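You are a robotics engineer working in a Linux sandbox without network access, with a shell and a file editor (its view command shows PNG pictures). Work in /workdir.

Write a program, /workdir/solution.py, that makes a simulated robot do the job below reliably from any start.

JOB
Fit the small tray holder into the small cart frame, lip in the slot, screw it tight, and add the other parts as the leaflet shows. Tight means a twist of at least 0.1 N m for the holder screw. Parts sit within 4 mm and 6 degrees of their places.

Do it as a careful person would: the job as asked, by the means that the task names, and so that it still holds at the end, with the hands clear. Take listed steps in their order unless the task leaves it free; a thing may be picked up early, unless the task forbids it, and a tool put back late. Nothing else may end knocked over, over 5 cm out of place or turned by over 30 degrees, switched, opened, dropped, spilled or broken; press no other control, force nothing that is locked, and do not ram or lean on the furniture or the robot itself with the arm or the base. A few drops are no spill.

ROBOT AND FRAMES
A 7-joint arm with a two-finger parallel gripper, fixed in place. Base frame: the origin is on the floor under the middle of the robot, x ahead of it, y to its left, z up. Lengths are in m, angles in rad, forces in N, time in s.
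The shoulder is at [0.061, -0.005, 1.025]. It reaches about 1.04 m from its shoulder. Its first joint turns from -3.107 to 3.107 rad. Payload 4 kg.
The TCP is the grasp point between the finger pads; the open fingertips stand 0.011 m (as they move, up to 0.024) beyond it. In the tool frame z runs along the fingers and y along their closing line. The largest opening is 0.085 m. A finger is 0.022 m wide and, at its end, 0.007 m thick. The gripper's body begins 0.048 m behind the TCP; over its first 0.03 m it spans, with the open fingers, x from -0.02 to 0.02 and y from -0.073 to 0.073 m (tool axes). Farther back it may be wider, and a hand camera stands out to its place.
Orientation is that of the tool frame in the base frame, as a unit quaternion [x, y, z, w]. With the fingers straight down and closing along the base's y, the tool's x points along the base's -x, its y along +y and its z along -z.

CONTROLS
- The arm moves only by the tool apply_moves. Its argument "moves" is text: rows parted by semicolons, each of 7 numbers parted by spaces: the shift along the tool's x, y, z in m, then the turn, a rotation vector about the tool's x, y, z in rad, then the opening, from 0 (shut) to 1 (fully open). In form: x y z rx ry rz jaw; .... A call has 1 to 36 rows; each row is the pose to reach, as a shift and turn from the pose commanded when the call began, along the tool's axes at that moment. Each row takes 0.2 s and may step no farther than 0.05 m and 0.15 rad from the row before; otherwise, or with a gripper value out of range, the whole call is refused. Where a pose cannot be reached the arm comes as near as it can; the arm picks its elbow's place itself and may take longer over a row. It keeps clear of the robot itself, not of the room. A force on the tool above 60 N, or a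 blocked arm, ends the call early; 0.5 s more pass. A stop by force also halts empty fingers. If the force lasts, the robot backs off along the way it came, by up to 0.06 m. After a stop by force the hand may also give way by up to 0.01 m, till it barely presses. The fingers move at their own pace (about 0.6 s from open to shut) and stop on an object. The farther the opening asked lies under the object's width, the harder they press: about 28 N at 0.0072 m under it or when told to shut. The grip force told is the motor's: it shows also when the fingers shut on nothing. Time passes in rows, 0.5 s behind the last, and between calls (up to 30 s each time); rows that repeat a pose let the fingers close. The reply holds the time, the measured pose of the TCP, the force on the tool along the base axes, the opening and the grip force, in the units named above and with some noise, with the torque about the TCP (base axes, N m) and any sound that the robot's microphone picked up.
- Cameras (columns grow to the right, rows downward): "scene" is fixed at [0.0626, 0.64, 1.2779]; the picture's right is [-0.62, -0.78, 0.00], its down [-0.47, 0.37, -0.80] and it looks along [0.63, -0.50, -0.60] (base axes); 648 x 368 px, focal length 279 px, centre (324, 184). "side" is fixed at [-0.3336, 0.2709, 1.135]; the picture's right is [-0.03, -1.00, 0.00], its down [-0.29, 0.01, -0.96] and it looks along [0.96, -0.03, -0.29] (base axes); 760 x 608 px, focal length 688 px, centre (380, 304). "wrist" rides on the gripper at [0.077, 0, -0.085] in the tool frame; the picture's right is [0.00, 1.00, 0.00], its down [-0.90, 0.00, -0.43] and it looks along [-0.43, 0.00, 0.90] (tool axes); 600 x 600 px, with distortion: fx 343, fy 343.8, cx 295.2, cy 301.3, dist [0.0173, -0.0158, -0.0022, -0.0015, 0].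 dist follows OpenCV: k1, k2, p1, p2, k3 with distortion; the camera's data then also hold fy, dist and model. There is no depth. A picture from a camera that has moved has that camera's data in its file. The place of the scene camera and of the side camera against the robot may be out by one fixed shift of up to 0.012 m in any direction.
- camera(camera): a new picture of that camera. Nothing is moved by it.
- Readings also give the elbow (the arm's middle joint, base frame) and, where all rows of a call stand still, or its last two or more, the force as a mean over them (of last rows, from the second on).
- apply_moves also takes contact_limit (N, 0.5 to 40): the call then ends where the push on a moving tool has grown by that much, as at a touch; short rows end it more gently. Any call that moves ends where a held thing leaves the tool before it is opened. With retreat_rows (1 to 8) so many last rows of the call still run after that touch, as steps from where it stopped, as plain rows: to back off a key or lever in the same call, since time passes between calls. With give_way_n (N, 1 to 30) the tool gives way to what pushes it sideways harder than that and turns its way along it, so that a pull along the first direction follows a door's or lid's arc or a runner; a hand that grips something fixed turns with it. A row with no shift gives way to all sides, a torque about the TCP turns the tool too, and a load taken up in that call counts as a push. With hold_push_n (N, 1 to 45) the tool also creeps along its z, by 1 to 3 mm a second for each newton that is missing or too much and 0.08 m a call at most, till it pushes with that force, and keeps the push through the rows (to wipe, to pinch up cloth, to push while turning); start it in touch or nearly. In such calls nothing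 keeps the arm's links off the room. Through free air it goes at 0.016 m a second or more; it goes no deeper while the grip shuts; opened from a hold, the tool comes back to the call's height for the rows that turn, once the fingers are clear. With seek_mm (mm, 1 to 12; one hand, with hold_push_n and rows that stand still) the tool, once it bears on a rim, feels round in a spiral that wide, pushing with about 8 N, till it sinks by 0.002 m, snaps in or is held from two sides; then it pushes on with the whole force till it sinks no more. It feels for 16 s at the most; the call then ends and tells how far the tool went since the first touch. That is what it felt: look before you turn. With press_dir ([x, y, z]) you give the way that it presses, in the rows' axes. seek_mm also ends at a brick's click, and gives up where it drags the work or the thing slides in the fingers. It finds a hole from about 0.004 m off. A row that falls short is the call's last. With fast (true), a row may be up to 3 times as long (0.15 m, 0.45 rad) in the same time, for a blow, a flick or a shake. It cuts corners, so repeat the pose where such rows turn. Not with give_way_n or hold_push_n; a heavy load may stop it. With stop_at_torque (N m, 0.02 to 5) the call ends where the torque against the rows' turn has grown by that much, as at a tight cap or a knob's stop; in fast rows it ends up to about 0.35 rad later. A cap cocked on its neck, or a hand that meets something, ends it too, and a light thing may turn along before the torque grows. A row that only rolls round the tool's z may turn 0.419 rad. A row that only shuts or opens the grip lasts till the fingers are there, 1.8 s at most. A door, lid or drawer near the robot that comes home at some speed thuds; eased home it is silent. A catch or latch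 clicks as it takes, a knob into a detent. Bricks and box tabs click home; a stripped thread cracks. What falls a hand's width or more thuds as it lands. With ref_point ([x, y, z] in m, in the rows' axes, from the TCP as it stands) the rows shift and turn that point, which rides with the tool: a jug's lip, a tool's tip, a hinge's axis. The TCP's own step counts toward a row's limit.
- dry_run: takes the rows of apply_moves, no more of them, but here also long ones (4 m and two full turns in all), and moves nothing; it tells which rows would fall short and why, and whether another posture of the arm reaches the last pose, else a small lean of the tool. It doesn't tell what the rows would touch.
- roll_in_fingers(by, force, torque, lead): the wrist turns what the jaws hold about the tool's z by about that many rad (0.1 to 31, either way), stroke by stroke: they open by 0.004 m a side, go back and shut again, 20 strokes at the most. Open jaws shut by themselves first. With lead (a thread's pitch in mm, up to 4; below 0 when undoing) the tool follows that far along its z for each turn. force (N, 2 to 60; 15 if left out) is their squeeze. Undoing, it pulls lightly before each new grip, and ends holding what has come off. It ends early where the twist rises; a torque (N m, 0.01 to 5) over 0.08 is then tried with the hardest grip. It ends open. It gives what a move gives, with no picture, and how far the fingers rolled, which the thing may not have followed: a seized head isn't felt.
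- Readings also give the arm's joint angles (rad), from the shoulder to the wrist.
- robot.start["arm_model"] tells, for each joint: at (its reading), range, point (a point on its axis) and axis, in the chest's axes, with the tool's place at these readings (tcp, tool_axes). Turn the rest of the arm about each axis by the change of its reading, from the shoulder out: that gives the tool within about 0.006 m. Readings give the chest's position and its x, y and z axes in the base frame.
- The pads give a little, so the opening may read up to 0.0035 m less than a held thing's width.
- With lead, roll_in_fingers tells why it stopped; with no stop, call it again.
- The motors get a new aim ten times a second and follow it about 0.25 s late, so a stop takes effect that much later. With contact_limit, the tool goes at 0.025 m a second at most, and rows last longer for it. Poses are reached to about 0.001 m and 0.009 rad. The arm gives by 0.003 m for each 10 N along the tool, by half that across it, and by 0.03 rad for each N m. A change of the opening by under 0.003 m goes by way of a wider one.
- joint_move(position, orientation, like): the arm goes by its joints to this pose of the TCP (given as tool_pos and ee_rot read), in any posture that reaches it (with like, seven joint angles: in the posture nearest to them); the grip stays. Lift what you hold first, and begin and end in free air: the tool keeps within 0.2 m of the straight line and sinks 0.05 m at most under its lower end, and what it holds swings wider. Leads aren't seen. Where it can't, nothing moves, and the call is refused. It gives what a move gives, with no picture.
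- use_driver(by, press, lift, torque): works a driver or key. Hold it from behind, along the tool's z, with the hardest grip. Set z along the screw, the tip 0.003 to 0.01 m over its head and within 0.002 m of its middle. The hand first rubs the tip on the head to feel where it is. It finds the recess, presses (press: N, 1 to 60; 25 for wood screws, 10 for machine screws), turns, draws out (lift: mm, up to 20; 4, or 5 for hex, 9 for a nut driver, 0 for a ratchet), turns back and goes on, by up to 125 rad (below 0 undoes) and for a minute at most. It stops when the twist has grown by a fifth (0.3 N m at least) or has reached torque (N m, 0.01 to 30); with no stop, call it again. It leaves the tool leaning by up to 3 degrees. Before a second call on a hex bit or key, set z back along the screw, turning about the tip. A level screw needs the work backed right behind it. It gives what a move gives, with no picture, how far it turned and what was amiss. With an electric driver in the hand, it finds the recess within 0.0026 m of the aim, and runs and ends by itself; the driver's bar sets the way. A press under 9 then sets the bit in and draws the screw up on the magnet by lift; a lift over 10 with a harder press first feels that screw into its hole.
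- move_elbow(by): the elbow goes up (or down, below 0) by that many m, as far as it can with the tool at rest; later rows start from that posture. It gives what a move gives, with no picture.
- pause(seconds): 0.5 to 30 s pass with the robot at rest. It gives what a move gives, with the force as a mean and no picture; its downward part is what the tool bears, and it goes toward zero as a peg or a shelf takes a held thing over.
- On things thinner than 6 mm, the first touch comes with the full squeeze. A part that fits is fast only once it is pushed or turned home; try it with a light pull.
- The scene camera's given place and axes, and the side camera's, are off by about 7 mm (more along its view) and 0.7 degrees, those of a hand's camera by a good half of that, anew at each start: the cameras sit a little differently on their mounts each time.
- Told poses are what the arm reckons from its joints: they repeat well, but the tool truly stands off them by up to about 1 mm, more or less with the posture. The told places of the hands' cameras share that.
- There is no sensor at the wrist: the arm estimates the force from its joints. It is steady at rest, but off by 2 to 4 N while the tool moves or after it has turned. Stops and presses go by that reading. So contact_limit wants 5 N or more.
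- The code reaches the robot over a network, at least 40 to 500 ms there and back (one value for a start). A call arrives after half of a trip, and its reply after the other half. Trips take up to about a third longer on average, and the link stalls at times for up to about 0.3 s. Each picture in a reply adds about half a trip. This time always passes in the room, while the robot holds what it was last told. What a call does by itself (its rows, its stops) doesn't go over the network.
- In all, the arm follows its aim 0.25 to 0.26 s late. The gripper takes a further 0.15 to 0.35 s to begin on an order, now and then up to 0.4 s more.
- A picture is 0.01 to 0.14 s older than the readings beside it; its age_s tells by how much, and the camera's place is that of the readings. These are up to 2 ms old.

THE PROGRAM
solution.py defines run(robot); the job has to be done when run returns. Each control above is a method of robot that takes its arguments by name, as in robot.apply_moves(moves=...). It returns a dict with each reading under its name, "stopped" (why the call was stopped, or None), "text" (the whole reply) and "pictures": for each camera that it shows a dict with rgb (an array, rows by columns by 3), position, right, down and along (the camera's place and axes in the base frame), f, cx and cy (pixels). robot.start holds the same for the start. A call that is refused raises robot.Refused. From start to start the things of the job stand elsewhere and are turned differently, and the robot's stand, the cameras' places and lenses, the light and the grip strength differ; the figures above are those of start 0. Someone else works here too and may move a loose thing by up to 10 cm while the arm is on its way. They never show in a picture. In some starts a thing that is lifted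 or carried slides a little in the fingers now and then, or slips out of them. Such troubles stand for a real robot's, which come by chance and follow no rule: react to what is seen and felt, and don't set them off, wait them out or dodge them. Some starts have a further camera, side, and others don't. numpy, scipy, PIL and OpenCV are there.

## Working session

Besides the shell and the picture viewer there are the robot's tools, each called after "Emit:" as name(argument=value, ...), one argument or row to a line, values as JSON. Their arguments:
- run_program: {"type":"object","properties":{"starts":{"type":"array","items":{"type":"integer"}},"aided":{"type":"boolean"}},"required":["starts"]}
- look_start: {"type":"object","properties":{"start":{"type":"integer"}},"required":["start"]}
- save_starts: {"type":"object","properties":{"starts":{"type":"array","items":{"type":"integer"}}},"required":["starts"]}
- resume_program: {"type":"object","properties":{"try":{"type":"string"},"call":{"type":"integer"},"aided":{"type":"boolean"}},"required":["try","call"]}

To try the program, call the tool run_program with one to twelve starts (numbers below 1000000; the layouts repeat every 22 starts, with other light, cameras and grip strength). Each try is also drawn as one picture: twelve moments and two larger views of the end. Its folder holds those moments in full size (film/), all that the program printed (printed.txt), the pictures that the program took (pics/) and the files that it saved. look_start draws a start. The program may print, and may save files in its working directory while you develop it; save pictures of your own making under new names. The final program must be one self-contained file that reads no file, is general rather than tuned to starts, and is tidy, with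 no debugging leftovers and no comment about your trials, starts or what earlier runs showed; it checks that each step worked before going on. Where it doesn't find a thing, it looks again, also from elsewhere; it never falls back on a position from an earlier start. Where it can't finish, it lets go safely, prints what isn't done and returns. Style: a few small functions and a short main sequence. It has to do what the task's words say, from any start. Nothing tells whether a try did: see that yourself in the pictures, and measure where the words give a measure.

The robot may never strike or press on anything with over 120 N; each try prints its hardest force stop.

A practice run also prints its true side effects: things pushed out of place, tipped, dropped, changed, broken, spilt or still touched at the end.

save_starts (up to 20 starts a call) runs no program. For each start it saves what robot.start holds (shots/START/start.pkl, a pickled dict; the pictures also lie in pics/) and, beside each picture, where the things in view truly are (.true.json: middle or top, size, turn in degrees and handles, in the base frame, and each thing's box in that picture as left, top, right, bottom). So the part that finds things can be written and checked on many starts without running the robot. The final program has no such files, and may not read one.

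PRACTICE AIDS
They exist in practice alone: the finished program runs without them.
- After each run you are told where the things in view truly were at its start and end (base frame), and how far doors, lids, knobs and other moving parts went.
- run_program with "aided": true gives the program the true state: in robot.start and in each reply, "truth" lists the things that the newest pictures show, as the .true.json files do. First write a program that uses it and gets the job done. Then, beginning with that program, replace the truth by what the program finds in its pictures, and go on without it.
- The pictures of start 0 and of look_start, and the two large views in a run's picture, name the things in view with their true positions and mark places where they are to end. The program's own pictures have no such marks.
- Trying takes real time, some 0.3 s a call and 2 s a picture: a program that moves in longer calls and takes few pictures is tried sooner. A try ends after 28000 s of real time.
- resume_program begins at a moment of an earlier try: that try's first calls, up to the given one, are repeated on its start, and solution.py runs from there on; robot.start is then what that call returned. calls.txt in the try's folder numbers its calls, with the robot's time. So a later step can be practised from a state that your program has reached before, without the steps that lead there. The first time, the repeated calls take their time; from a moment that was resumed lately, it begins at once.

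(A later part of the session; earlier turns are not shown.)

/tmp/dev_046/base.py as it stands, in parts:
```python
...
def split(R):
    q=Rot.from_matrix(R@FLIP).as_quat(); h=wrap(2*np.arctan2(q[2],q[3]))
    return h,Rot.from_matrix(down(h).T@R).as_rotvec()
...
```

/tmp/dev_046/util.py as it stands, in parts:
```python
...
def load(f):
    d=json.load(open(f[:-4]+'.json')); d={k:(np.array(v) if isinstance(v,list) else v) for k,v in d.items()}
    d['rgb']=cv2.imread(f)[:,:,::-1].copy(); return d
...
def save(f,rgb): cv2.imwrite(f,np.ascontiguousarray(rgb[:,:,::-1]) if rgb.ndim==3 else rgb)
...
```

```bash
cd /workdir; cat > dev/tl.py <<'EOF'
import sys,glob,json
from PIL import Image, ImageDraw
r=sys.argv[1]; a,b=int(sys.argv[2]),int(sys.argv[3]); S=int(sys.argv[4]) if len(sys.argv)>4 else 300
fs=[f for f in sorted(glob.glob(f'/workdir/runs/{r}/pics/*_wrist.png')) if a<=int(f.split('/')[-1].split('_')[0])<=b]
n=1500//S
im=Image.new('RGB',(S*n,S*((len(fs)+n-1)//n)))
for i,f in enumerate(fs):
    t=Image.open(f).convert('RGB').resize((S,S)); j=json.load(open(f[:-4]+'.json'))
    ImageDraw.Draw(t).text((3,3),f.split('/')[-1][:3]+' '+str([round(x,2) for x in j['position']]),fill=(255,255,0))
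    im.paste(t,(S*(i%n),S*(i//n)))
im.save('/tmp/m.png'); print(len(fs))
EOF
python dev/tl.py 072_start175 437 525 250; sed -n 410,480p runs/072_start175/calls.txt | cut -c1-60 | tr '\n' ';'
```

```text
27
410 1626.6 s use_driver;411 1628.3 s apply_moves;412 1628.5 s camera;413 1634.9 s apply_moves;414 1635.2 s camera;415 1637.4 s apply_moves;416 1667.6 s use_driver;417 1669.2 s apply_moves;418 1672.5 s apply_moves;419 1675.2 s move_elbow;420 1676.3 s apply_moves;421 1676.6 s camera;422 1678.5 s apply_moves;423 1678.8 s camera;424 1681.5 s apply_moves;425 1681.7 s camera;426 1683.8 s apply_moves;427 1689.8 s apply_moves;428 1695.0 s apply_moves;429 1696.4 s apply_moves;430 1698.6 s apply_moves;431 1698.9 s camera;432 1700.4 s apply_moves;433 1736.0 s apply_moves;434 1736.3 s camera;435 1740.8 s apply_moves;436 1741.1 s camera;437 1745.7 s apply_moves;438 1746.0 s camera;439 1754.0 s apply_moves;440 1755.2 s apply_moves;441 1759.2 s apply_moves;442 1759.5 s camera;443 1760.8 s apply_moves;444 1764.8 s apply_moves;445 1766.2 s apply_moves;446 1768.3 s apply_moves;447 1770.7 s apply_moves;448 1774.5 s apply_moves;449 1774.8 s camera;450 1780.3 s apply_moves;451 1780.5 s camera;452 1782.4 s apply_moves;453 1785.6 s apply_moves;454 1787.5 s apply_moves;455 1789.7 s apply_moves;456 1790.0 s camera;457 1792.0 s apply_moves;458 1796.8 s apply_moves;459 1797.0 s camera;460 1801.6 s apply_moves;461 1801.9 s camera;462 1806.5 s apply_moves;463 1806.7 s camera;464 1821.0 s apply_moves;465 1821.3 s camera;466 1826.1 s apply_moves;467 1826.4 s camera;468 1831.2 s apply_moves;469 1831.5 s camera;470 1846.5 s apply_moves;471 1849.1 s apply_moves;472 1851.4 s move_elbow;473 1851.6 s camera;474 1856.3 s apply_moves;475 1856.6 s camera;476 1861.2 s apply_moves;477 1861.4 s camera;478 1872.5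 s apply_moves;479 1878.4 s apply_moves;480 1881.0 s apply_moves;
```

View /tmp/m.png

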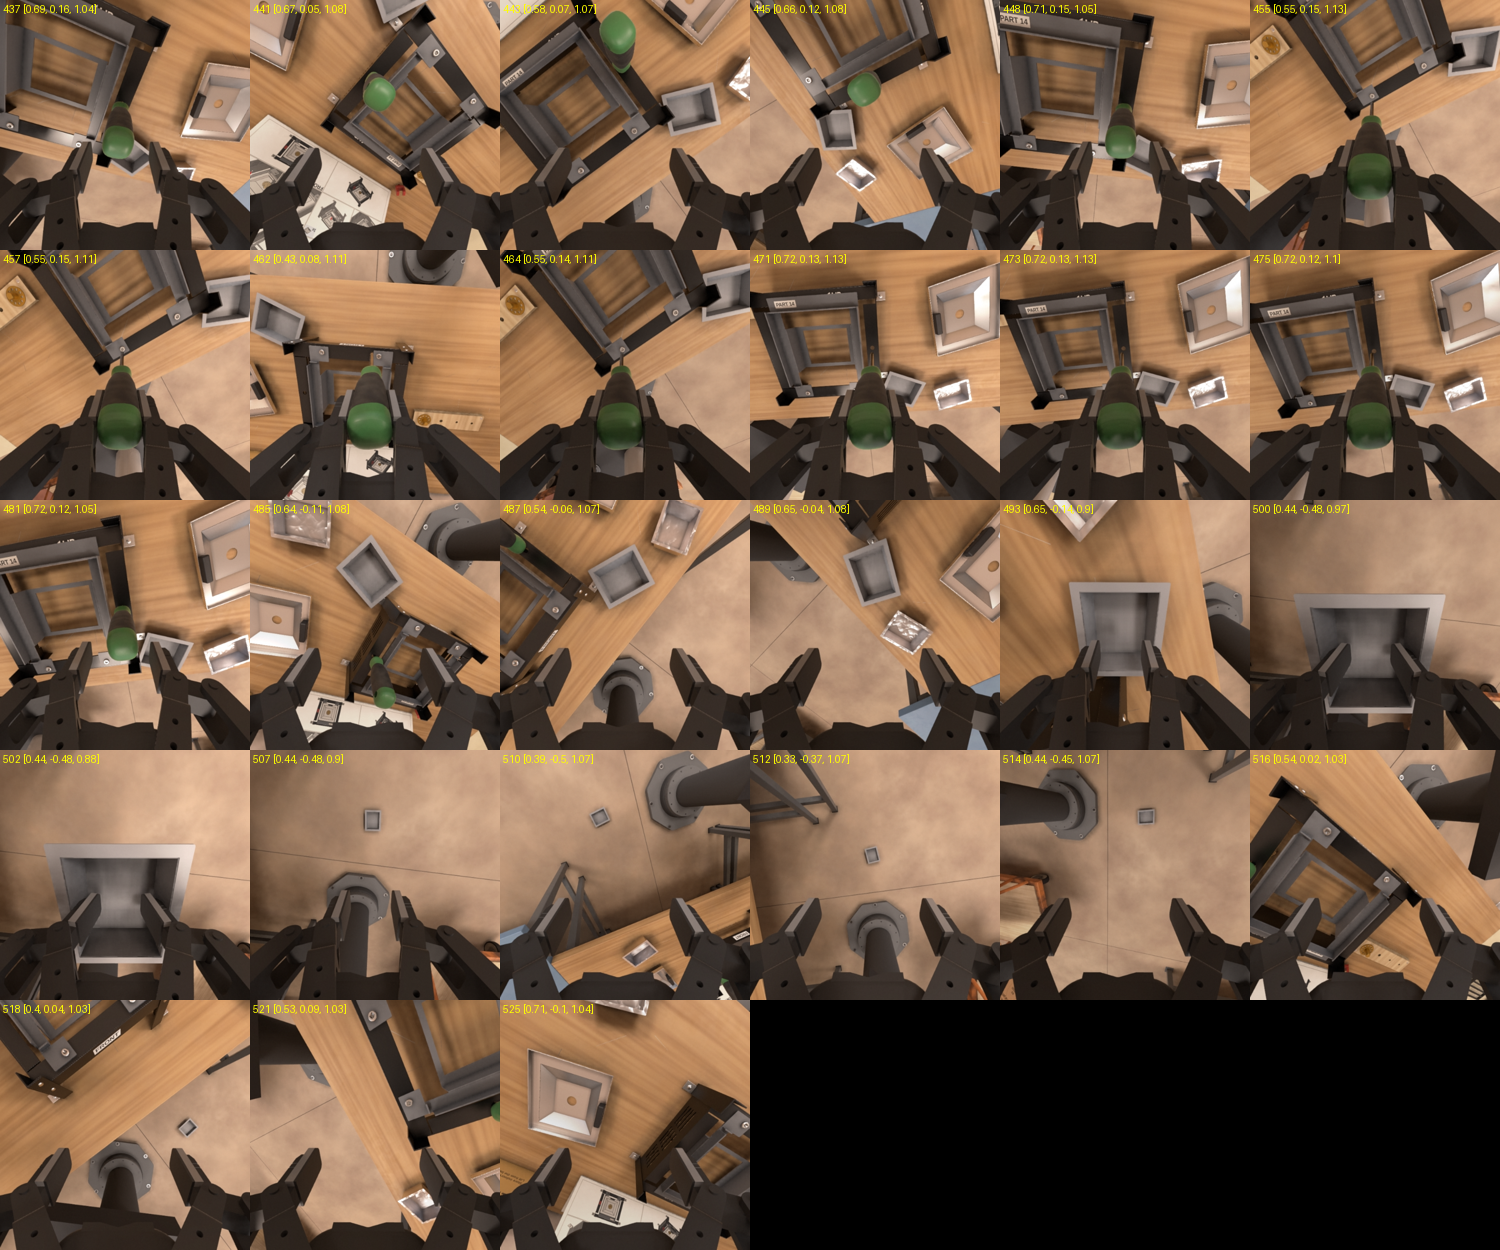

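```bash
cd /workdir; cat dev/p6_plan.py; ls dev/p*.py; wc dev/p*.py
```

```text
# ---------------------------------------------------------------- planning

CRUISE_Z = BENCH_Z + 122 * MM
STAND_OFF = mm(z=-45)
Way = namedtuple("Way", "cost slant")
Move = namedtuple("Move", "cost grip goal slant_out slant_in slide")
NO_WAY = Way(np.inf, UP)
SLANTS = [UP + k * deg(z=a)[:3, 0] for k, step in ((0.25, 90), (0.55, 45)) for a in range(0, 360, step)]


def collides(bodies, path, obstacles, margin):
    """Whether bodies that ride with the tool come within a margin (mm) of an obstacle along a path."""
    for (A, B), (shape, T), (other, U) in product(zip(path, path[1:]), bodies, obstacles):
        A, B = inv(U) @ A @ T, inv(U) @ B @ T
        a, b = apply(A, shape.middle), apply(B, shape.middle)
        if norm((a + b) / 2 - other.middle) < shape.radius + other.radius + norm(b - a) / 2 + margin * MM and (
                other.cuts(apply(A, shape.points), apply(B, shape.points), margin * MM).any()
                or shape.cuts(apply(inv(A), other.points), apply(inv(B), other.points), margin * MM).any()):
            return True
    return False


def touching(body, obstacles, margin):
    return collides([body], [np.eye(4)] * 2, obstacles, margin)


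def lowest(bodies, T):
    return min(apply(T @ U, shape.points)[:, 2].min() for shape, U in bodies)


def cruise(T, bodies, slant=UP, over=0):
    """The pose, along a slant from the given one, at which the bodies pass over the frame and over a height.

    It leans a little toward the robot if that brings it within reach.
    """
    T = pose(max(0, max(CRUISE_Z, over + 20 * MM) - lowest(bodies, T)) * slant) @ T
    inward = unit(np.cross(T[:3, 3] - SHOULDER, UP)) @ T[:3, :3]
    return max((T @ deg(*inward * lean) for lean in (0, 2, 4)), key=lambda U: (reachable(U), reachable(U, barely=True)))


def high_place(T, lean=0.0):
    """A pose like the given one, but high up, at an easy distance from the shoulder, and with a share of its lean."""
    azimuth, _, _, roll = polar(T)[:4]
    T = from_polar(azimuth, 0.46, BENCH_Z + 0.33, np.clip(roll, -2.6, 2.6), *lean * polar(T)[4:])
    return pose(T[:3, 2] * (0.2, 0.2, 0)) @ T


def strain(T):
    """How awkward a tool pose is, counted in degrees of lean."""
    if T[2, 2] > -0.45 or not reachable(T, barely=True):
        return np.inf
    return norm(polar(T)[4:]) / DEG + 1.5 * polar(T)[3] ** 2 + 150 * (not reachable(T))


def access(thing, T, grip, others, seated, lifted=True):
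    """The best way for the hand to come to a thing at a pose, and to leave with it.

    Things are set down, and taken out of seats, plumb; else the whole way may slant. No hold is tried a fourth time.
    """
    tool, empty = T @ grip.tool, hand(np.eye(4), max(grip.free, grip.width))
    if strain(tool) == np.inf or lowest(hand(np.eye(4), grip.width), tool) < BENCH_Z + 0.3 * MM:
        return NO_WAY
    if T is thing.pose and sum(close(tool, U, 5, 4) for U in thing.tried) > 2:
        return NO_WAY
    load, back, raised = [(thing.shape, inv(grip.tool))], tool @ STAND_OFF, mm(z=thing.rise) @ tool
    plumb, tumbled = lifted and (seated or T is not thing.pose), thing.pan and T[2, 2] < 0.99
    scrape = -0.9 * thing.on_edge(T) if tumbled else min(2, thing.shape.radius / MM / 20 - 1)
    if plumb and not seated and collides(load, [mm(z=4) @ tool, raised], others, scrape - 1):
        return NO_WAY
    costs = {grip.margin: 40, 4: 15, 9: 0}
    for margin in list(costs):
        if collides(empty, [back, mm(z=margin + thing.drop * seated) @ tool, raised][:2 + plumb], others, margin):
            costs = {m: cost for m, cost in costs.items() if m < margin}
            break
    slants = [UP + T[:3, 2] * (k, k, 0) for k in (0.5, 0.25, 0.1) if thing.on_edge(T)]
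    slants += [UP, tool[:3, 2] / tool[2, 2], *SLANTS[:None if tumbled else 4]]
    for margin, slant in product(reversed(costs), slants):
        start = raised if plumb else pose(12 * MM * slant) @ tool
        legs = [[back, cruise(back, empty, slant, thing.top(T))]]
        if lifted:
            legs.append([start, cruise(start, empty + load, slant)])
        if (all(reachable(U, barely=not reachable(tool)) for leg in legs for U in leg)
                and not any(collides(empty, leg, others, margin) for leg in legs)
                and not (lifted and collides(load, legs[1], others, scrape - 2 * seated))):
            return Way(strain(tool) + costs[margin] + grip.cost, slant)
    return NO_WAY


def carry(holds, start, goals, way):
    """The best move that lifts a thing, by one of the holds, from a pose to one of the goals."""
    first, best = [(strain(start @ grip.tool) + 2 * grip.cost, grip) for grip in holds], None
    pairs = [(cost + strain(goal @ grip.tool), grip, goal) for cost, grip in first
             if cost < np.inf and (len(goals) < 20 or way(start, grip) is not NO_WAY) for goal in goals]
    for least, grip, goal in sorted(pairs, key=lambda pair: pair[0]):
        bound = best.cost if best else np.inf
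        if least < bound and way(start, grip).cost < bound and way(start, grip).cost + way(goal, grip).cost < bound:
            out, end = way(start, grip), way(goal, grip)
            best = Move(out.cost + end.cost, grip, goal, out.slant, end.slant, False)
    return best


def track(start, goal):
    """Poses along the straight line between two poses."""
    shift, turn = (goal - start)[:3, 3], turn_of(inv(start) @ goal)
    return [pose(k * shift) @ start @ pose(turn=k * turn) for k in np.linspace(0, 1, 17)]


def slide(thing, goal, others):
    """The best move that slides a thing over the bench to a goal."""
    path = [mm(z=5) @ T for T in track(thing.pose, goal)[::2]]
    if not thing.slides or collides([(thing.shape, np.eye(4))], path[1:], others, 2):
        return None
    holds = [*thing.grips, *thing.drags]
    for grip in sorted(holds, key=lambda g: g.cost + strain(thing.pose @ g.tool) + strain(goal @ g.tool)):
        tools = [T @ grip.tool for T in path]
        if all(map(reachable, tools)) and not collides(hand(np.eye(4), grip.width), tools, others, 3):
            out, end = (access(thing, T, grip, others, False, lifted=False) for T in (thing.pose, goal))
            if out.cost + end.cost < np.inf:
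                return Move(out.cost + end.cost, grip, goal, out.slant, end.slant, True)


def free_spots(shape, T, others, room=10):
    """Poses on the bench round a given one where a shape has room, the nearest first."""
    middle, steps = apply(T, shape.middle), [k * (37 + 2 * abs(k)) for k in range(-8, 9)]
    for x, y, turn in sorted(product(steps, steps, (0, 30, -30, 60, -60, 90, -90)), key=lambda s: norm(np.array(s))):
        U = mm(x, y) @ pose(middle) @ deg(z=turn) @ pose(-middle) @ T
        if not collides([(shape, np.eye(4))], [U, mm(z=130) @ U], others, room):
            yield U


def plan(thing, holds, goals, others, seated):
    """The moves that take a thing to one of the goals by one of the holds: directly, or by way of the bench."""
    known = {}

    def way(T, grip):
        key = (*np.rint((T @ grip.tool).ravel() * 1e4), grip.free)
        if key not in known:
            in_seat = thing.seated if T is thing.pose else seated and any(T is U for U in goals)
            known[key] = access(thing, T, grip, others, in_seat)
        return known[key]

    def by_way_of_bench(first_holds):
        first_holds = [grip for grip in first_holds if way(thing.pose, grip).cost < np.inf]
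        for spot in islice(free_spots(thing.shape, near, others), 150 if first_holds or thing.slides else 0):
            last = carry(holds, spot, goals, way)
            first = last and (carry(first_holds, thing.pose, [spot], way) or slide(thing, spot, others))
            if first:
                return [first, last]
        return []

    near = goals[0] if thing.seated else thing.laid()
    steady = not (thing.seated and seated) and (not thing.small or not upright(near))
    for choice in (list, lambda some: list(variants(thing.shape, some))):
        direct = carry(choice(holds), thing.pose, goals, way)
        if moves := [direct] if direct else steady and by_way_of_bench(choice(thing.grips)):
            return moves
    return []


def turns(T, symmetry):
    """A pose, turned by multiples of so many degrees."""
    return [T @ deg(z=a) for a in range(0, 360, max(symmetry, 30))]


dev/p1_geom.py
dev/p2_shapes.py
dev/p3_view.py
dev/p4_arm.py
dev/p5_things.py
dev/p6_plan.py
dev/p7_job.py
dev/p8_main.py
  175   859  6294 dev/p1_geom.py
   42   441  3219 dev/p2_shapes.py
  369  2768 20754 dev/p3_view.py
  196  1155  8553 dev/p4_arm.py
  258  1985 13990 dev/p5_things.py
  164  1197  8313 dev/p6_plan.py
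  439  2494 22409 dev/p7_job.py
   26   131  1310 dev/p8_main.py
 1669 11030 84842 total
```

```bash
cd /workdir; cat dev/p2_shapes.py dev/p5_things.py; cat dev/offplan.py | head -60
```

```text
FRAME = Shape(
    [box(-120, 120, -115, -86, 81.7, 83.7), box(-120, 120, -115, -113, 57, 83.7),
     box(-120, 120, 92.5, 115, 81.7, 83.7), box(-120, 120, 113, 115, 10.5, 83.7)]
    + mirrored(box(94.8, 120, -84.3, 84.3, 82, 84), box(118, 120, -100, 100, 10.5, 84),
               *mirrored(box(120, 122, 94, 117, 0, 110), box(99, 122, 115, 117, 0, 110), axis=1)),
    marks=[ring(3, 83.4, -58, -99), ring(3, 83.4, 58, -99), ring(4.1, 84, 106, 0), oblong(-21, 21, 101.2, 105.8, 83.4),
           [(26, 103.5, 83.7), (35.7, 109, 83.7), (35.7, 98, 83.7)]],
    faint=mirrored(*mirrored(box(122, 144, 94, 114, 0, 5), axis=1)))
HOLDER = Shape(
    [box(-85, 85, 78.3, 104.2, 37.7, 39.4), box(-85, 85, 78.3, 80, 37.7, 52.6)]
    + mirrored(box(-65.5, 65.5, 40.2, 48, 0, 1.5), axis=1)
    + mirrored(box(83.5, 85, -74, 80, 37.7, 57.3), box(65.5, 85, -80.7, 80, 37.7, 39.4),
               box(46.3, 85, -111.2, -80.7, 37.7, 39.4), box(68.4, 83, -79.5, -78, 37.7, 46),
               box(64, 65.5, -48, 48, 0, 39.4), box(50.5, 65.5, -48, 48, 0, 1.5)),
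    marks=[ring(4, 39.2, -58, -99.2), ring(4, 39.2, 58, -99.2), oblong(-72.5, -32, 86.4, 98.5, 39.4)],
    faint=[box(-19, 19, 102.7, 104.2, 26, 38)])
CUP = Shape(flange(46.8, 36.8, 55, 45, 28.3, 30), faint=pan(40.7, 31.5, 48, 38, 28.3))
FOIL = Shape(marks=[rim(48.5, 38.5, 33), rim(42.7, 32.7, 33)],
             faint=flange(42.7, 32.7, 48.5, 38.5, 32, 33) + pan(38.3, 28.3, 43.7, 33.7, 32))
TRAY = Shape([box(-23.2, 23.2, -73.2, -62.8, 22, 45.3)],
             marks=[rim(81, 76, 31), rim(60.7, 57.6, 21.9), rim(38, 36, 2.2), ring(10.3, 2.2)],
             faint=pan(39, 37, 61.7, 58.6, 21) + flange(60.7, 57.6, 81, 76, 20.5, 21.9)
             + flange(80, 75, 81, 76, 21, 31))
SCREW = Shape([ring(5, 16) + ring(5, 20) + ring(4.6, 21.9), ring(2.3, 0) + ring(2.85, 0.8) + ring(2.85, 16)],
              marks=[ring(4.6, 22)], step=1.5)
STRAINER = Shape([ring(20, 7) + ring(20, 9), ring(6.6, 9) + ring(6.6, 27) + ring(5.8, 28)],
                 faint=[ring(8, 0) + ring(8, 7)], step=2)
CLIP = Shape([box(-8.7, 8.7, -13.7, 13.7, 8.6, 17), ring(3.3, 0) + ring(3.3, 8.6)]
             + mirrored(box(-8.7, 8.7, 8, 13.7, 17, 34.5), box(-8.7, 8.7, 5, 13.7, 29.3, 34.5), axis=1), step=2)
BLOCK = Shape(marks=[rim(100.3, 26.3, 14), ring(9.8, 14, 68), ring(4.2, 14, 18), ring(3, 14, -28), ring(3, 14, -72)],
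              faint=[box(-100, 100, -26, 26, 0, 14),
                     *(ring(4, 14, x, y) + ring(4, 17.1, x, y) for x, y in ((93, 19), (-93, -19)))])
DRIVER = Shape(
    [ring(0.5, 0) + ring(2.5, 3) + ring(2.5, 103), handle((8, 103), (12, 105.5), (12.6, 110), (12.2, 127)),
     handle((12.2, 127), (14.2, 135), (15.8, 147), (16.3, 165), (16.3, 188), (15.7, 197), (12.6, 201.5), (6, 204.3))],
    marks=[ring(2.7, 15), handle((12.4, 127)), handle((16.5, 187.8))], step=3)
LEAFLET = Shape(marks=[[(-210, 0, 1), (210, 0, 1), (210, 134, 265), (-210, 134, 265)]],
                faint=[oblong(-210, 210, 0, 200, 0) + oblong(-210, 210, 135, 140, 265)], step=10)
SURROUNDS = Shape(faint=[*mirrored(box(596, 900, -500, 450, -2, 0)), box(-600, 600, -500, -242, -2, 0),
                         box(-900, 900, 455, 700, 0, 900), box(332, 850, 302, 455, 0, 150)], step=30)


# ---------------------------------------------------------------- the things and how to hold them

Grip = namedtuple("Grip", "tool width free squeeze cost margin", defaults=[1.5])


def either_way(values):
    return sorted({*values, *(-value for value in values)})


def grips(point, headings, leans, width, free, squeeze=0, depth=0, cost=0):
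    """Holds with the fingertips at a point of a thing, or a depth past it. The openings are in mm; `free` lets go."""
    back = mm(z=depth - fingertip(width))
    return [Grip(mm(*point) @ facing(heading) @ deg(y=lean) @ back, width, free, squeeze, cost)
            for heading in headings for lean in either_way(leans)]


def variants(shape, holds):
    """The holds, shifted and leaned a little for tight corners, as far as the pads still meet the thing."""
    for grip, shift, lean in product(holds, (0, -6, 6), (0, 5)):
        tip = mm(z=fingertip(grip.width))
        T = grip.tool @ tip @ deg(y=lean) @ mm(shift)
        x, y, z = apply(inv(T), shape.points).T / MM
        if 2 * abs(y[(abs(x) < 8.5) & (z < -2.5)]).max(initial=0) > 0.8 * grip.width:
            yield grip._replace(tool=T @ inv(tip), cost=grip.cost + 2 * abs(shift))


def squared(shape, tool, width):
    """A hold after the thing has turned about its own axis between the closing fingers, down to a width."""
    def misfit(angle):
        return abs(np.ptp(shape.points @ (deg(z=angle) @ tool)[:3, 1]) / MM + 0.7 - width) + abs(angle) / 20

    return deg(z=min(range(-60, 61), key=misfit)) @ tool


def sideways(holds, sides):
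    """The holds, leaned sideways by so many degrees about a point between the pads. That has a cost."""
    pivots = [mm(z=fingertip(grip.width) - 7) for grip in holds]
    return [grip._replace(tool=grip.tool @ pivot @ deg(x=side) @ inv(pivot), cost=grip.cost + 3 * abs(side))
            for grip, pivot in zip(holds, pivots) for side in either_way(sides)]


def wall_grips(x, y, z, width, squeeze=0):
    """Holds on the four walls of a pan, to slide it over the bench."""
    return [grip for sign, lean in product((-1, 1), LEANS)
            for point, headings in (((sign * x, 0, z), ACROSS_X), ((0, sign * y, z), ACROSS_Y))
            for grip in grips(point + UP * lean / 6, headings, [lean], width, width + 16, squeeze)]


def rim_grips(shifts, leans):
    """Light holds across the rim of the foil insert. Those off its middle have a cost."""
    return [grip for x, lean in product(shifts, leans)
            for grip in grips((x, 0, min(27 + lean / 6, 33)), ACROSS_Y, [lean], 77, 85, 75.85, cost=4 * abs(x))]


def low_grips(rest, z, width, free, height=1.3):
    """Holds on a lying thing, so far along its axis, with the fingers' lower corners just over the bench.

    Those that hide its tip from the camera have a cost.
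    """
    x, y, _ = apply(rest, (0, 0, z * MM))
    return [Grip(inv(rest) @ pose((x, y, height * MM)) @ facing(heading) @ mm(lean / 45 * 11 - corner) @ deg(y=lean)
                 @ mm(corner, 0, -fingertip(width)), width, free, 0, 0 if heading else 25)
            for heading, corner in product(ACROSS_Y, (-11, 11))
            for lean in np.sign(corner) * np.array([0, 15, 32, 42, 52, 60])]


def lying(shape, tilt, spin=0):
    """A tilted shape, with its middle over the origin and its lowest point at that level."""
    R = deg(y=tilt) @ deg(z=spin)
    points = apply(R, shape.points)
    return pose(-np.r_[(points.min(0) + points.max(0))[:2] / 2, points[:, 2].min()]) @ R


@dataclass(eq=False)
class Thing:
    name: str
    shape: Shape
    symmetry: int = 360              # degrees after which it looks the same
    rests: tuple = (np.eye(4),)      # how it may have been laid on the bench
    falls: tuple = ()                # how else it may lie after a fall
    tint: tuple = (0, -0.6, -1.1)    # how it differs from the bench: brightness, redness, yellowness
    level: float = 0.75              # the share of its height at which that shows best
    least: float = 0.12              # the weakest match that counts
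    clear: float = 0.5               # the least share of its outline that has to show
    shiny: bool = False
    holds: tuple = ()
    edge_holds: tuple = ()           # holds that serve only while it stands on its edge
    drags: tuple = ()                # holds that only slide it
    rise: float = 25                 # mm that take it out of its seat
    hover: float = 0                 # mm over its place at which it is let go
    drop: float = 3                  # mm by which it may stop short of that
    wobble: float = 0                # degrees by which it may lean in its seat
    parking: np.ndarray = None       # its hole in the wooden block
    pose: np.ndarray = None
    home: np.ndarray = None          # where it was first taken from
    seats: tuple = ()                # the seats that it has been taken to
    tried: tuple = ()                # the tool poses at which it has been reached for
    seated: bool = False

    @property
    def small(self):
        return self.parking is not None

    @property
    def pan(self):
        return self.shape in (HOLDER, CUP, FOIL, TRAY)

    @property
    def grips(self):
        return [*self.holds, *self.edge_holds] if self.edge_holds and self.on_edge(self.pose) else self.holds

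    @property
    def slides(self):
        return bool(self.drags) and not self.on_edge(self.pose)

    def on_edge(self, T):
        return self.pan and T[2, 2] < 0.62

    def period(self, rest):
        """After how many degrees round the vertical it looks the same, lying so."""
        return self.symmetry if abs(rest[2, 2]) > 0.95 else 360

    def middle(self):
        return apply(self.pose, self.shape.middle)

    def top(self, T):
        return apply(T, self.shape.points)[:, 2].max()

    def bottom(self, T):
        return apply(T, self.shape.points)[:, 2].min()

    def refit(self, views, others):
        """Its pose as the views show it, if it has hardly moved, and the share of its outline that they confirm."""
        lean = self.wobble * self.seated
        play = 4, 4, 0, lean, lean, 5
        return fit(self.shape, self.pose, views, others, play, pose(self.middle()), 24 if lean else 12)

    def in_hand(self, was, pads, view, others):
        """Its pose between the pads, where it may have slid or swivelled, and the share of its outline confirmed."""
        head_on = abs(unit((view.camera - was)[:3, 3]) @ was[:3, 2]) > 0.93
        if self.blurs(was) or (self.shiny and head_on):
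            return was, 1.0
        loose = (0.3, 0.5, 0.5, 5, 3, 3) if self.small else (self.shape.radius * 20, 0.5, 3, 1, 6, 3)
        T, share = fit(self.shape, was, [view], others, HELD_FIRMLY if self.small else loose, pads)
        T = T if share > 0.6 else was
        found = [Match(T, share, 1.15 * share * len(view.outline(self.shape, T, others)))]
        for slip in SLIPS + LONG_SLIPS * (self.shape is DRIVER):
            T, part = fit(self.shape, pads @ slip @ inv(pads) @ was, [view], others, loose, pads, 16)
            if part > max(0.65, share + 0.12) and abs((inv(pads) @ T @ inv(was) @ pads)[1, 3]) < 4 * MM:
                found.append(Match(T, part, part * len(view.outline(self.shape, T, others))))
        return max(found, key=lambda match: match.score)[:2]

    def spun(self, T):
        """Of the poses that look like a given one, that which keeps its last heading or lies as its holds expect."""
        def likeness(U):
            if abs(U[2, 2]) > 0.95 and self.pose is not None:
                return U[:3, 0] @ self.pose[:3, 0]
            return max(R[2, :3] @ U[2, :3] for R in [*self.rests, *self.falls]).round(4)

        return max(turns(T, self.symmetry), key=likeness)

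    def blurs(self, T):
        """Whether, at a pose, it mirrors its ground so that its outline does not show."""
        return self.shiny and abs(T[2, 2]) < 0.5

    def near(self, goal, shift, turn):
        """Whether it is within so many mm and degrees of a pose, or of one that looks the same."""
        middle = pose(self.shape.middle)
        return any(close(self.pose @ middle, goal @ deg(z=a) @ middle, shift, turn)
                   for a in range(0, 360, self.symmetry))

    def sits(self, goal):
        return self.near(goal, 3.5 + self.wobble, 5 + self.wobble) if self.seated else self.near(goal, 8, 30)

    def laid(self, tilted=None):
        """The pose on the bench that is most like its present one, or a tilted one that faces the same way."""
        rest = max([*self.rests, *self.falls], key=lambda R: R[2, :3] @ self.pose[2, :3])
        T = self.pose @ inv(rest)
        heading = np.arctan2(T[1, 0] - T[0, 1], T[0, 0] + T[1, 1])
        return pose((*T[:2, 3], BENCH_Z), heading * UP) @ (rest if tilted is None else tilted)

    def rough_grips(self, axes, headings, leans, sides, shifts, margin):
        """Holds on a small thing as it lies, good enough to take it into the open. The hand may lean sideways too."""
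        points, holds = apply(self.pose, self.shape.points), []
        middle, ground = pose(points.mean(0), turn_of(axes)), points[:, 2].min()
        ground += (0.6 + margin * (ground > BENCH_Z + 10 * MM)) * MM
        for heading, lean, side, shift in product(headings, *map(either_way, (leans, sides, shifts))):
            corner = 11 * np.sign(lean)
            T = middle @ facing(heading) @ mm(shift + lean / 45 * 11 - corner, 0, 5)
            T = T @ deg(y=lean) @ deg(x=side) @ mm(corner)
            span = apply(inv(T), points)[:, 1] / MM
            width = np.ptp(span)
            T = T @ mm(0, span.min() + width / 2, -fingertip(width))
            T = pose(max(0, ground - lowest(hand(np.eye(4), width + 9), T)) * UP) @ T
            x, _, z = apply(inv(T), points).T / MM
            covered = np.mean((abs(x) < (13 if margin < 0 else 11)) & (z < fingertip(width) - 1))
            if covered > 0.15:
                cost = 2 * width + abs(side) + 200 * (1 - covered)
                holds.append(Grip(inv(self.pose) @ T, width, width + 9, 0, cost, margin))
        return holds


ACROSS_Y, ACROSS_X, ROUND, LEANS = (0, 180), (90, 270), range(0, 360, 15), (0, 10, 20, 30, 40)
ACROSS_CORNERS = (20, 25), (40, 100), (55, 45), (70, 20)  # angle and cost: near its diagonal, the clip slides
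FROM_ALL_SIDES = ROUND, (0, 22, 45), (0, 22, 45), [0], 1.5
ALONG_A_WALL = ACROSS_X + ACROSS_Y, (0, 3, 6, 12), (0, 15, 30), (6, 9, 11, 13, 14.5), -0.3
HELD_FIRMLY = 0.12, 0.5, 0.2, 5, 0.7, 3
SLIPS = [mm(z=5), deg(x=12), deg(x=-12), *map(mm, either_way((0, 4.5, 10))),
         *(deg(y=a) for a in either_way((7, 14, 22)))]
LONG_SLIPS = [mm(z=15) @ deg(y=a) for a in either_way((0, 7, 14))]
SCREW_HOLES = mm(-58, -99, 75), mm(58, -99, 75)
CLIP_HOLE = mm(106, 0, 76.8)
DRIVER_STAND = mm(106, 0, 0)
PITCH, THREAD = 1.0, 5.7  # mm: how far a screw goes in with each turn, and in all
FROM_ABOVE = grips((0, 0, 15), ROUND, [0], 10.6, 22)
PRESSING = grips((0, 0, 23), ACROSS_Y, (0, 10), 27.4, 39)
FROM_BEHIND = grips((0, 0, 156), ACROSS_Y, [0], 33, 52)


def catalogue():
    """All things, in the order in which they are sought."""
    screw, sides = lying(SCREW, 80.5), turns(mm(z=-1.3) @ lying(DRIVER, 86.7), 90)
    clip, clip_on_edge = lying(CLIP, 90), lying(CLIP, 90, 90)
    return [
        Thing("frame", FRAME, 90, tint=(-1, -0.5, -0.5), least=0),
        Thing("leaflet", LEAFLET, 1, [deg(z=a) for a in (-8, -4, 0, 4, 8)], level=0, least=0, clear=0.25),
        Thing("wooden block", BLOCK, tint=(1, -1, 0), level=1),
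        Thing("tray holder", HOLDER, hover=1.5, drop=5, holds=grips((0, 91.2, 33.5), ACROSS_Y, (0, 8, 16, 28), 26, 38),
              drags=[grip for x in (-84, 84) for grip in grips((x, -40, 48), ACROSS_X, LEANS, 1.5, 18)]),
        Thing("drip tray", TRAY, drags=wall_grips(80.5, 75.5, 23.5, 1.5),
              holds=[grip for a in LEANS[:3] for grip in grips((0, -68, 32.5 + a / 6), ACROSS_Y, [a], 12, 28)]),
        Thing("grease cup", CUP, 180, drags=sideways(wall_grips(50.5, 40.5, 22, 9), (0, 20)),
              holds=grips((0, 0, 7), ACROSS_Y, LEANS[:3], 48, 38, 56)
              + grips((0, 0, 7), ACROSS_X, LEANS[:3], 67, 57, 75)),
        Thing("foil insert", FOIL, 180, hover=3, drags=sideways(wall_grips(45.6, 35.6, 25, 6, 9), (0, 20)),
              holds=rim_grips((0, -20, 20), LEANS[:4]), edge_holds=rim_grips((-30, 30), (45, 58))),
        Thing("screwdriver", DRIVER, 1, sides[:1], sides[1:2], tint=(-0.5, -1, -0.2), rise=98, wobble=3,
              holds=[grip for T in sides for grip in low_grips(T, 152, 33, 50, 3)],
              drags=[grip for T, z in product(sides[:2], (55, 85))
                     for grip in sideways(low_grips(T, z, 5, 14, z / 15), (0, 18, 36))]),
        Thing("strainer", STRAINER, 1, falls=(lying(STRAINER, 126.7), lying(STRAINER, 180)), tint=(0, 0, 1), level=0.35,
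              parking=mm(68, 0, 7),
              holds=grips((0, 0, 17.5), ROUND, LEANS, 14, 27)
              + grips((0, 0, 8), ACROSS_Y, range(70, 181, 10), 40, 52, depth=4)),
        Thing("hose clip", CLIP, 180, (np.eye(4), clip), (clip_on_edge, lying(CLIP, 180)), tint=(0, 0.7, -0.3),
              parking=mm(18, 0, 4.8),
              holds=grips((0, 0, 23), ACROSS_X, LEANS, 17.4, 29)
              + grips((0, 0, 23), ACROSS_Y, (*LEANS, 150, 180), 27.4, 39)
              + [grip for a, cost in ACROSS_CORNERS
                 for grip in grips((0, 0, 24), (a, -a, 180 + a, 180 - a), LEANS, 31, 40, cost=cost)]
              + low_grips(clip, 24, 27.4, 39) + low_grips(clip_on_edge, 24, 17.4, 29, 5)),
        *(Thing(name, SCREW, 1, falls=(screw, lying(SCREW, 180)), level=0.85, least=0.14, clear=0.72, shiny=True,
                drop=2, parking=mm(x, 0, 4),
                holds=[grip for a in LEANS for grip in grips((0, 0, max(14.5, 12 + a / 7)), ROUND, [a], 10.6, 22)]
                + low_grips(screw, 19.5, 10.6, 22, 0.5) + grips((0, 0, 13), ACROSS_Y, (150, 180), 5.7, 18))
          for name, x in (("first screw", -28), ("second screw", -72)))]


exec(open('/workdir/dev/dv.py').read())
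FR=pickle.load(open('dev/frames.pkl','rb'))
def scene(s):
    F=FR[s]; F=pose((F[0,3],F[1,3],.74),np.arctan2(F[1,0],F[0,0])*UP); C=catalogue(); C[0].pose=F; C[2].pose=F@mm(-275,100); C[1].pose=F@mm(*{8:(4,208),9:(73,209),10:(3,240),15:(50,237)}.get(s,(0,225)))
    tr=truth_of(s)
    if s==10: tr.append(dict(name='screwdriver',centre=(.528,.497,.755),yaw=-18,tilt=0))
    for th in C[3:]:
        key={'first screw':'r screw','second screw':'r screw','screwdriver':'driver'}.get(th.name,th.name)
        t=next((t for t in tr if key in t['name']),None)
        if not t: continue
        tr.remove(t); T=pose((*t['centre'][:2],.74))@deg(z=t['yaw'])
        if 'holder' in th.name: T=T@mm(0,3.5)
        if 'driver' in th.name: T=T@deg(z=180)@th.rests[0]
        if 'clip' in th.name and t['centre'][2]<.752: T=T@th.rests[1]
        th.pose=T
    if s==16: C[-1].pose=F@mm(-49.2,122.3); C[2].pose=F@mm(-68,175)@deg(z=-3); C[-2].pose=F@mm(-81,42.5)
    return F,C
if __name__=='__main__':
  for s in map(int,sys.argv[1:]):
    F,C=scene(s); fr,bl,le,ho,tray,cup,foil,dr,st,cl,s1,s2=C; t0=time.time()
    def others(t): return [(SURROUNDS,F)]+[(u.shape,u.pose) for u in C if u is not t and u.pose is not None]
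    def bring(t,goals,seated=True,tag=''):
        if t.pose is None: return
        t1=time.time(); P=plan(t,t.grips,goals,others(t),seated) or plan(t,variants(t.grips),goals,others(t),seated); a=t.pose; txt=''
        if not P and t.parking is not None and not tag and not t.seated: bring(t,turns(bl.pose@t.parking,1),tag='V'); return bring(t,goals)
        if not P and tag=='P': print(t.name,'later',end=' '); return
        for m in P:
            txt+='[%s%d/%d c%d]'%('S' if m.slide else '',norm(polar(a@m.grip.tool)[4:])/DEG+.5,norm(polar(m.goal@m.grip.tool)[4:])/DEG+.5,m.cost); a=m.goal
        print(t.name[-5:]+tag,txt or 'NONE!','%.0fs'%(time.time()-t1) if time.time()-t1>3 else '',end=' '); t.pose=P[-1].goal if P else goals[0]; t.seated=seated
    print(s,end=': ')
    for t in (s1,s2,cl,st,cup)*2:
        if t.pose is not None and abs(apply(inv(F),t.pose[:3,3])[:2]).max()<.12:
            if t.parking is not None: bring(t,turns(bl.pose@t.parking,1),tag='P')
            else: bring(t,list(islice((U for U in free_spots(t.shape,t.pose,others(t),18) if abs(apply(inv(F),U[:3,3])[:2]).max()>.12),60)),False,'P')
    bring(ho,[F@mm(z=47)])
    for t,h in zip((s1,s2),SCREW_HOLES): bring(t,turns(F@h,1)); t.pose=F@h@mm(z=-7)
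    if dr.pose is not None: home=dr.pose; bring(dr,turns(F@DRIVER_STAND,1)); bring(dr,[home],False)
    for t,G in ((cup,mm(z=20.2)),(foil,mm(z=21.7)),(tray,mm(z=65.9)),(st,mm(z=61)),(cl,CLIP_HOLE)): bring(t,turns(F@G,t.symmetry))
    print('%.0fs'%(time.time()-t0))
```

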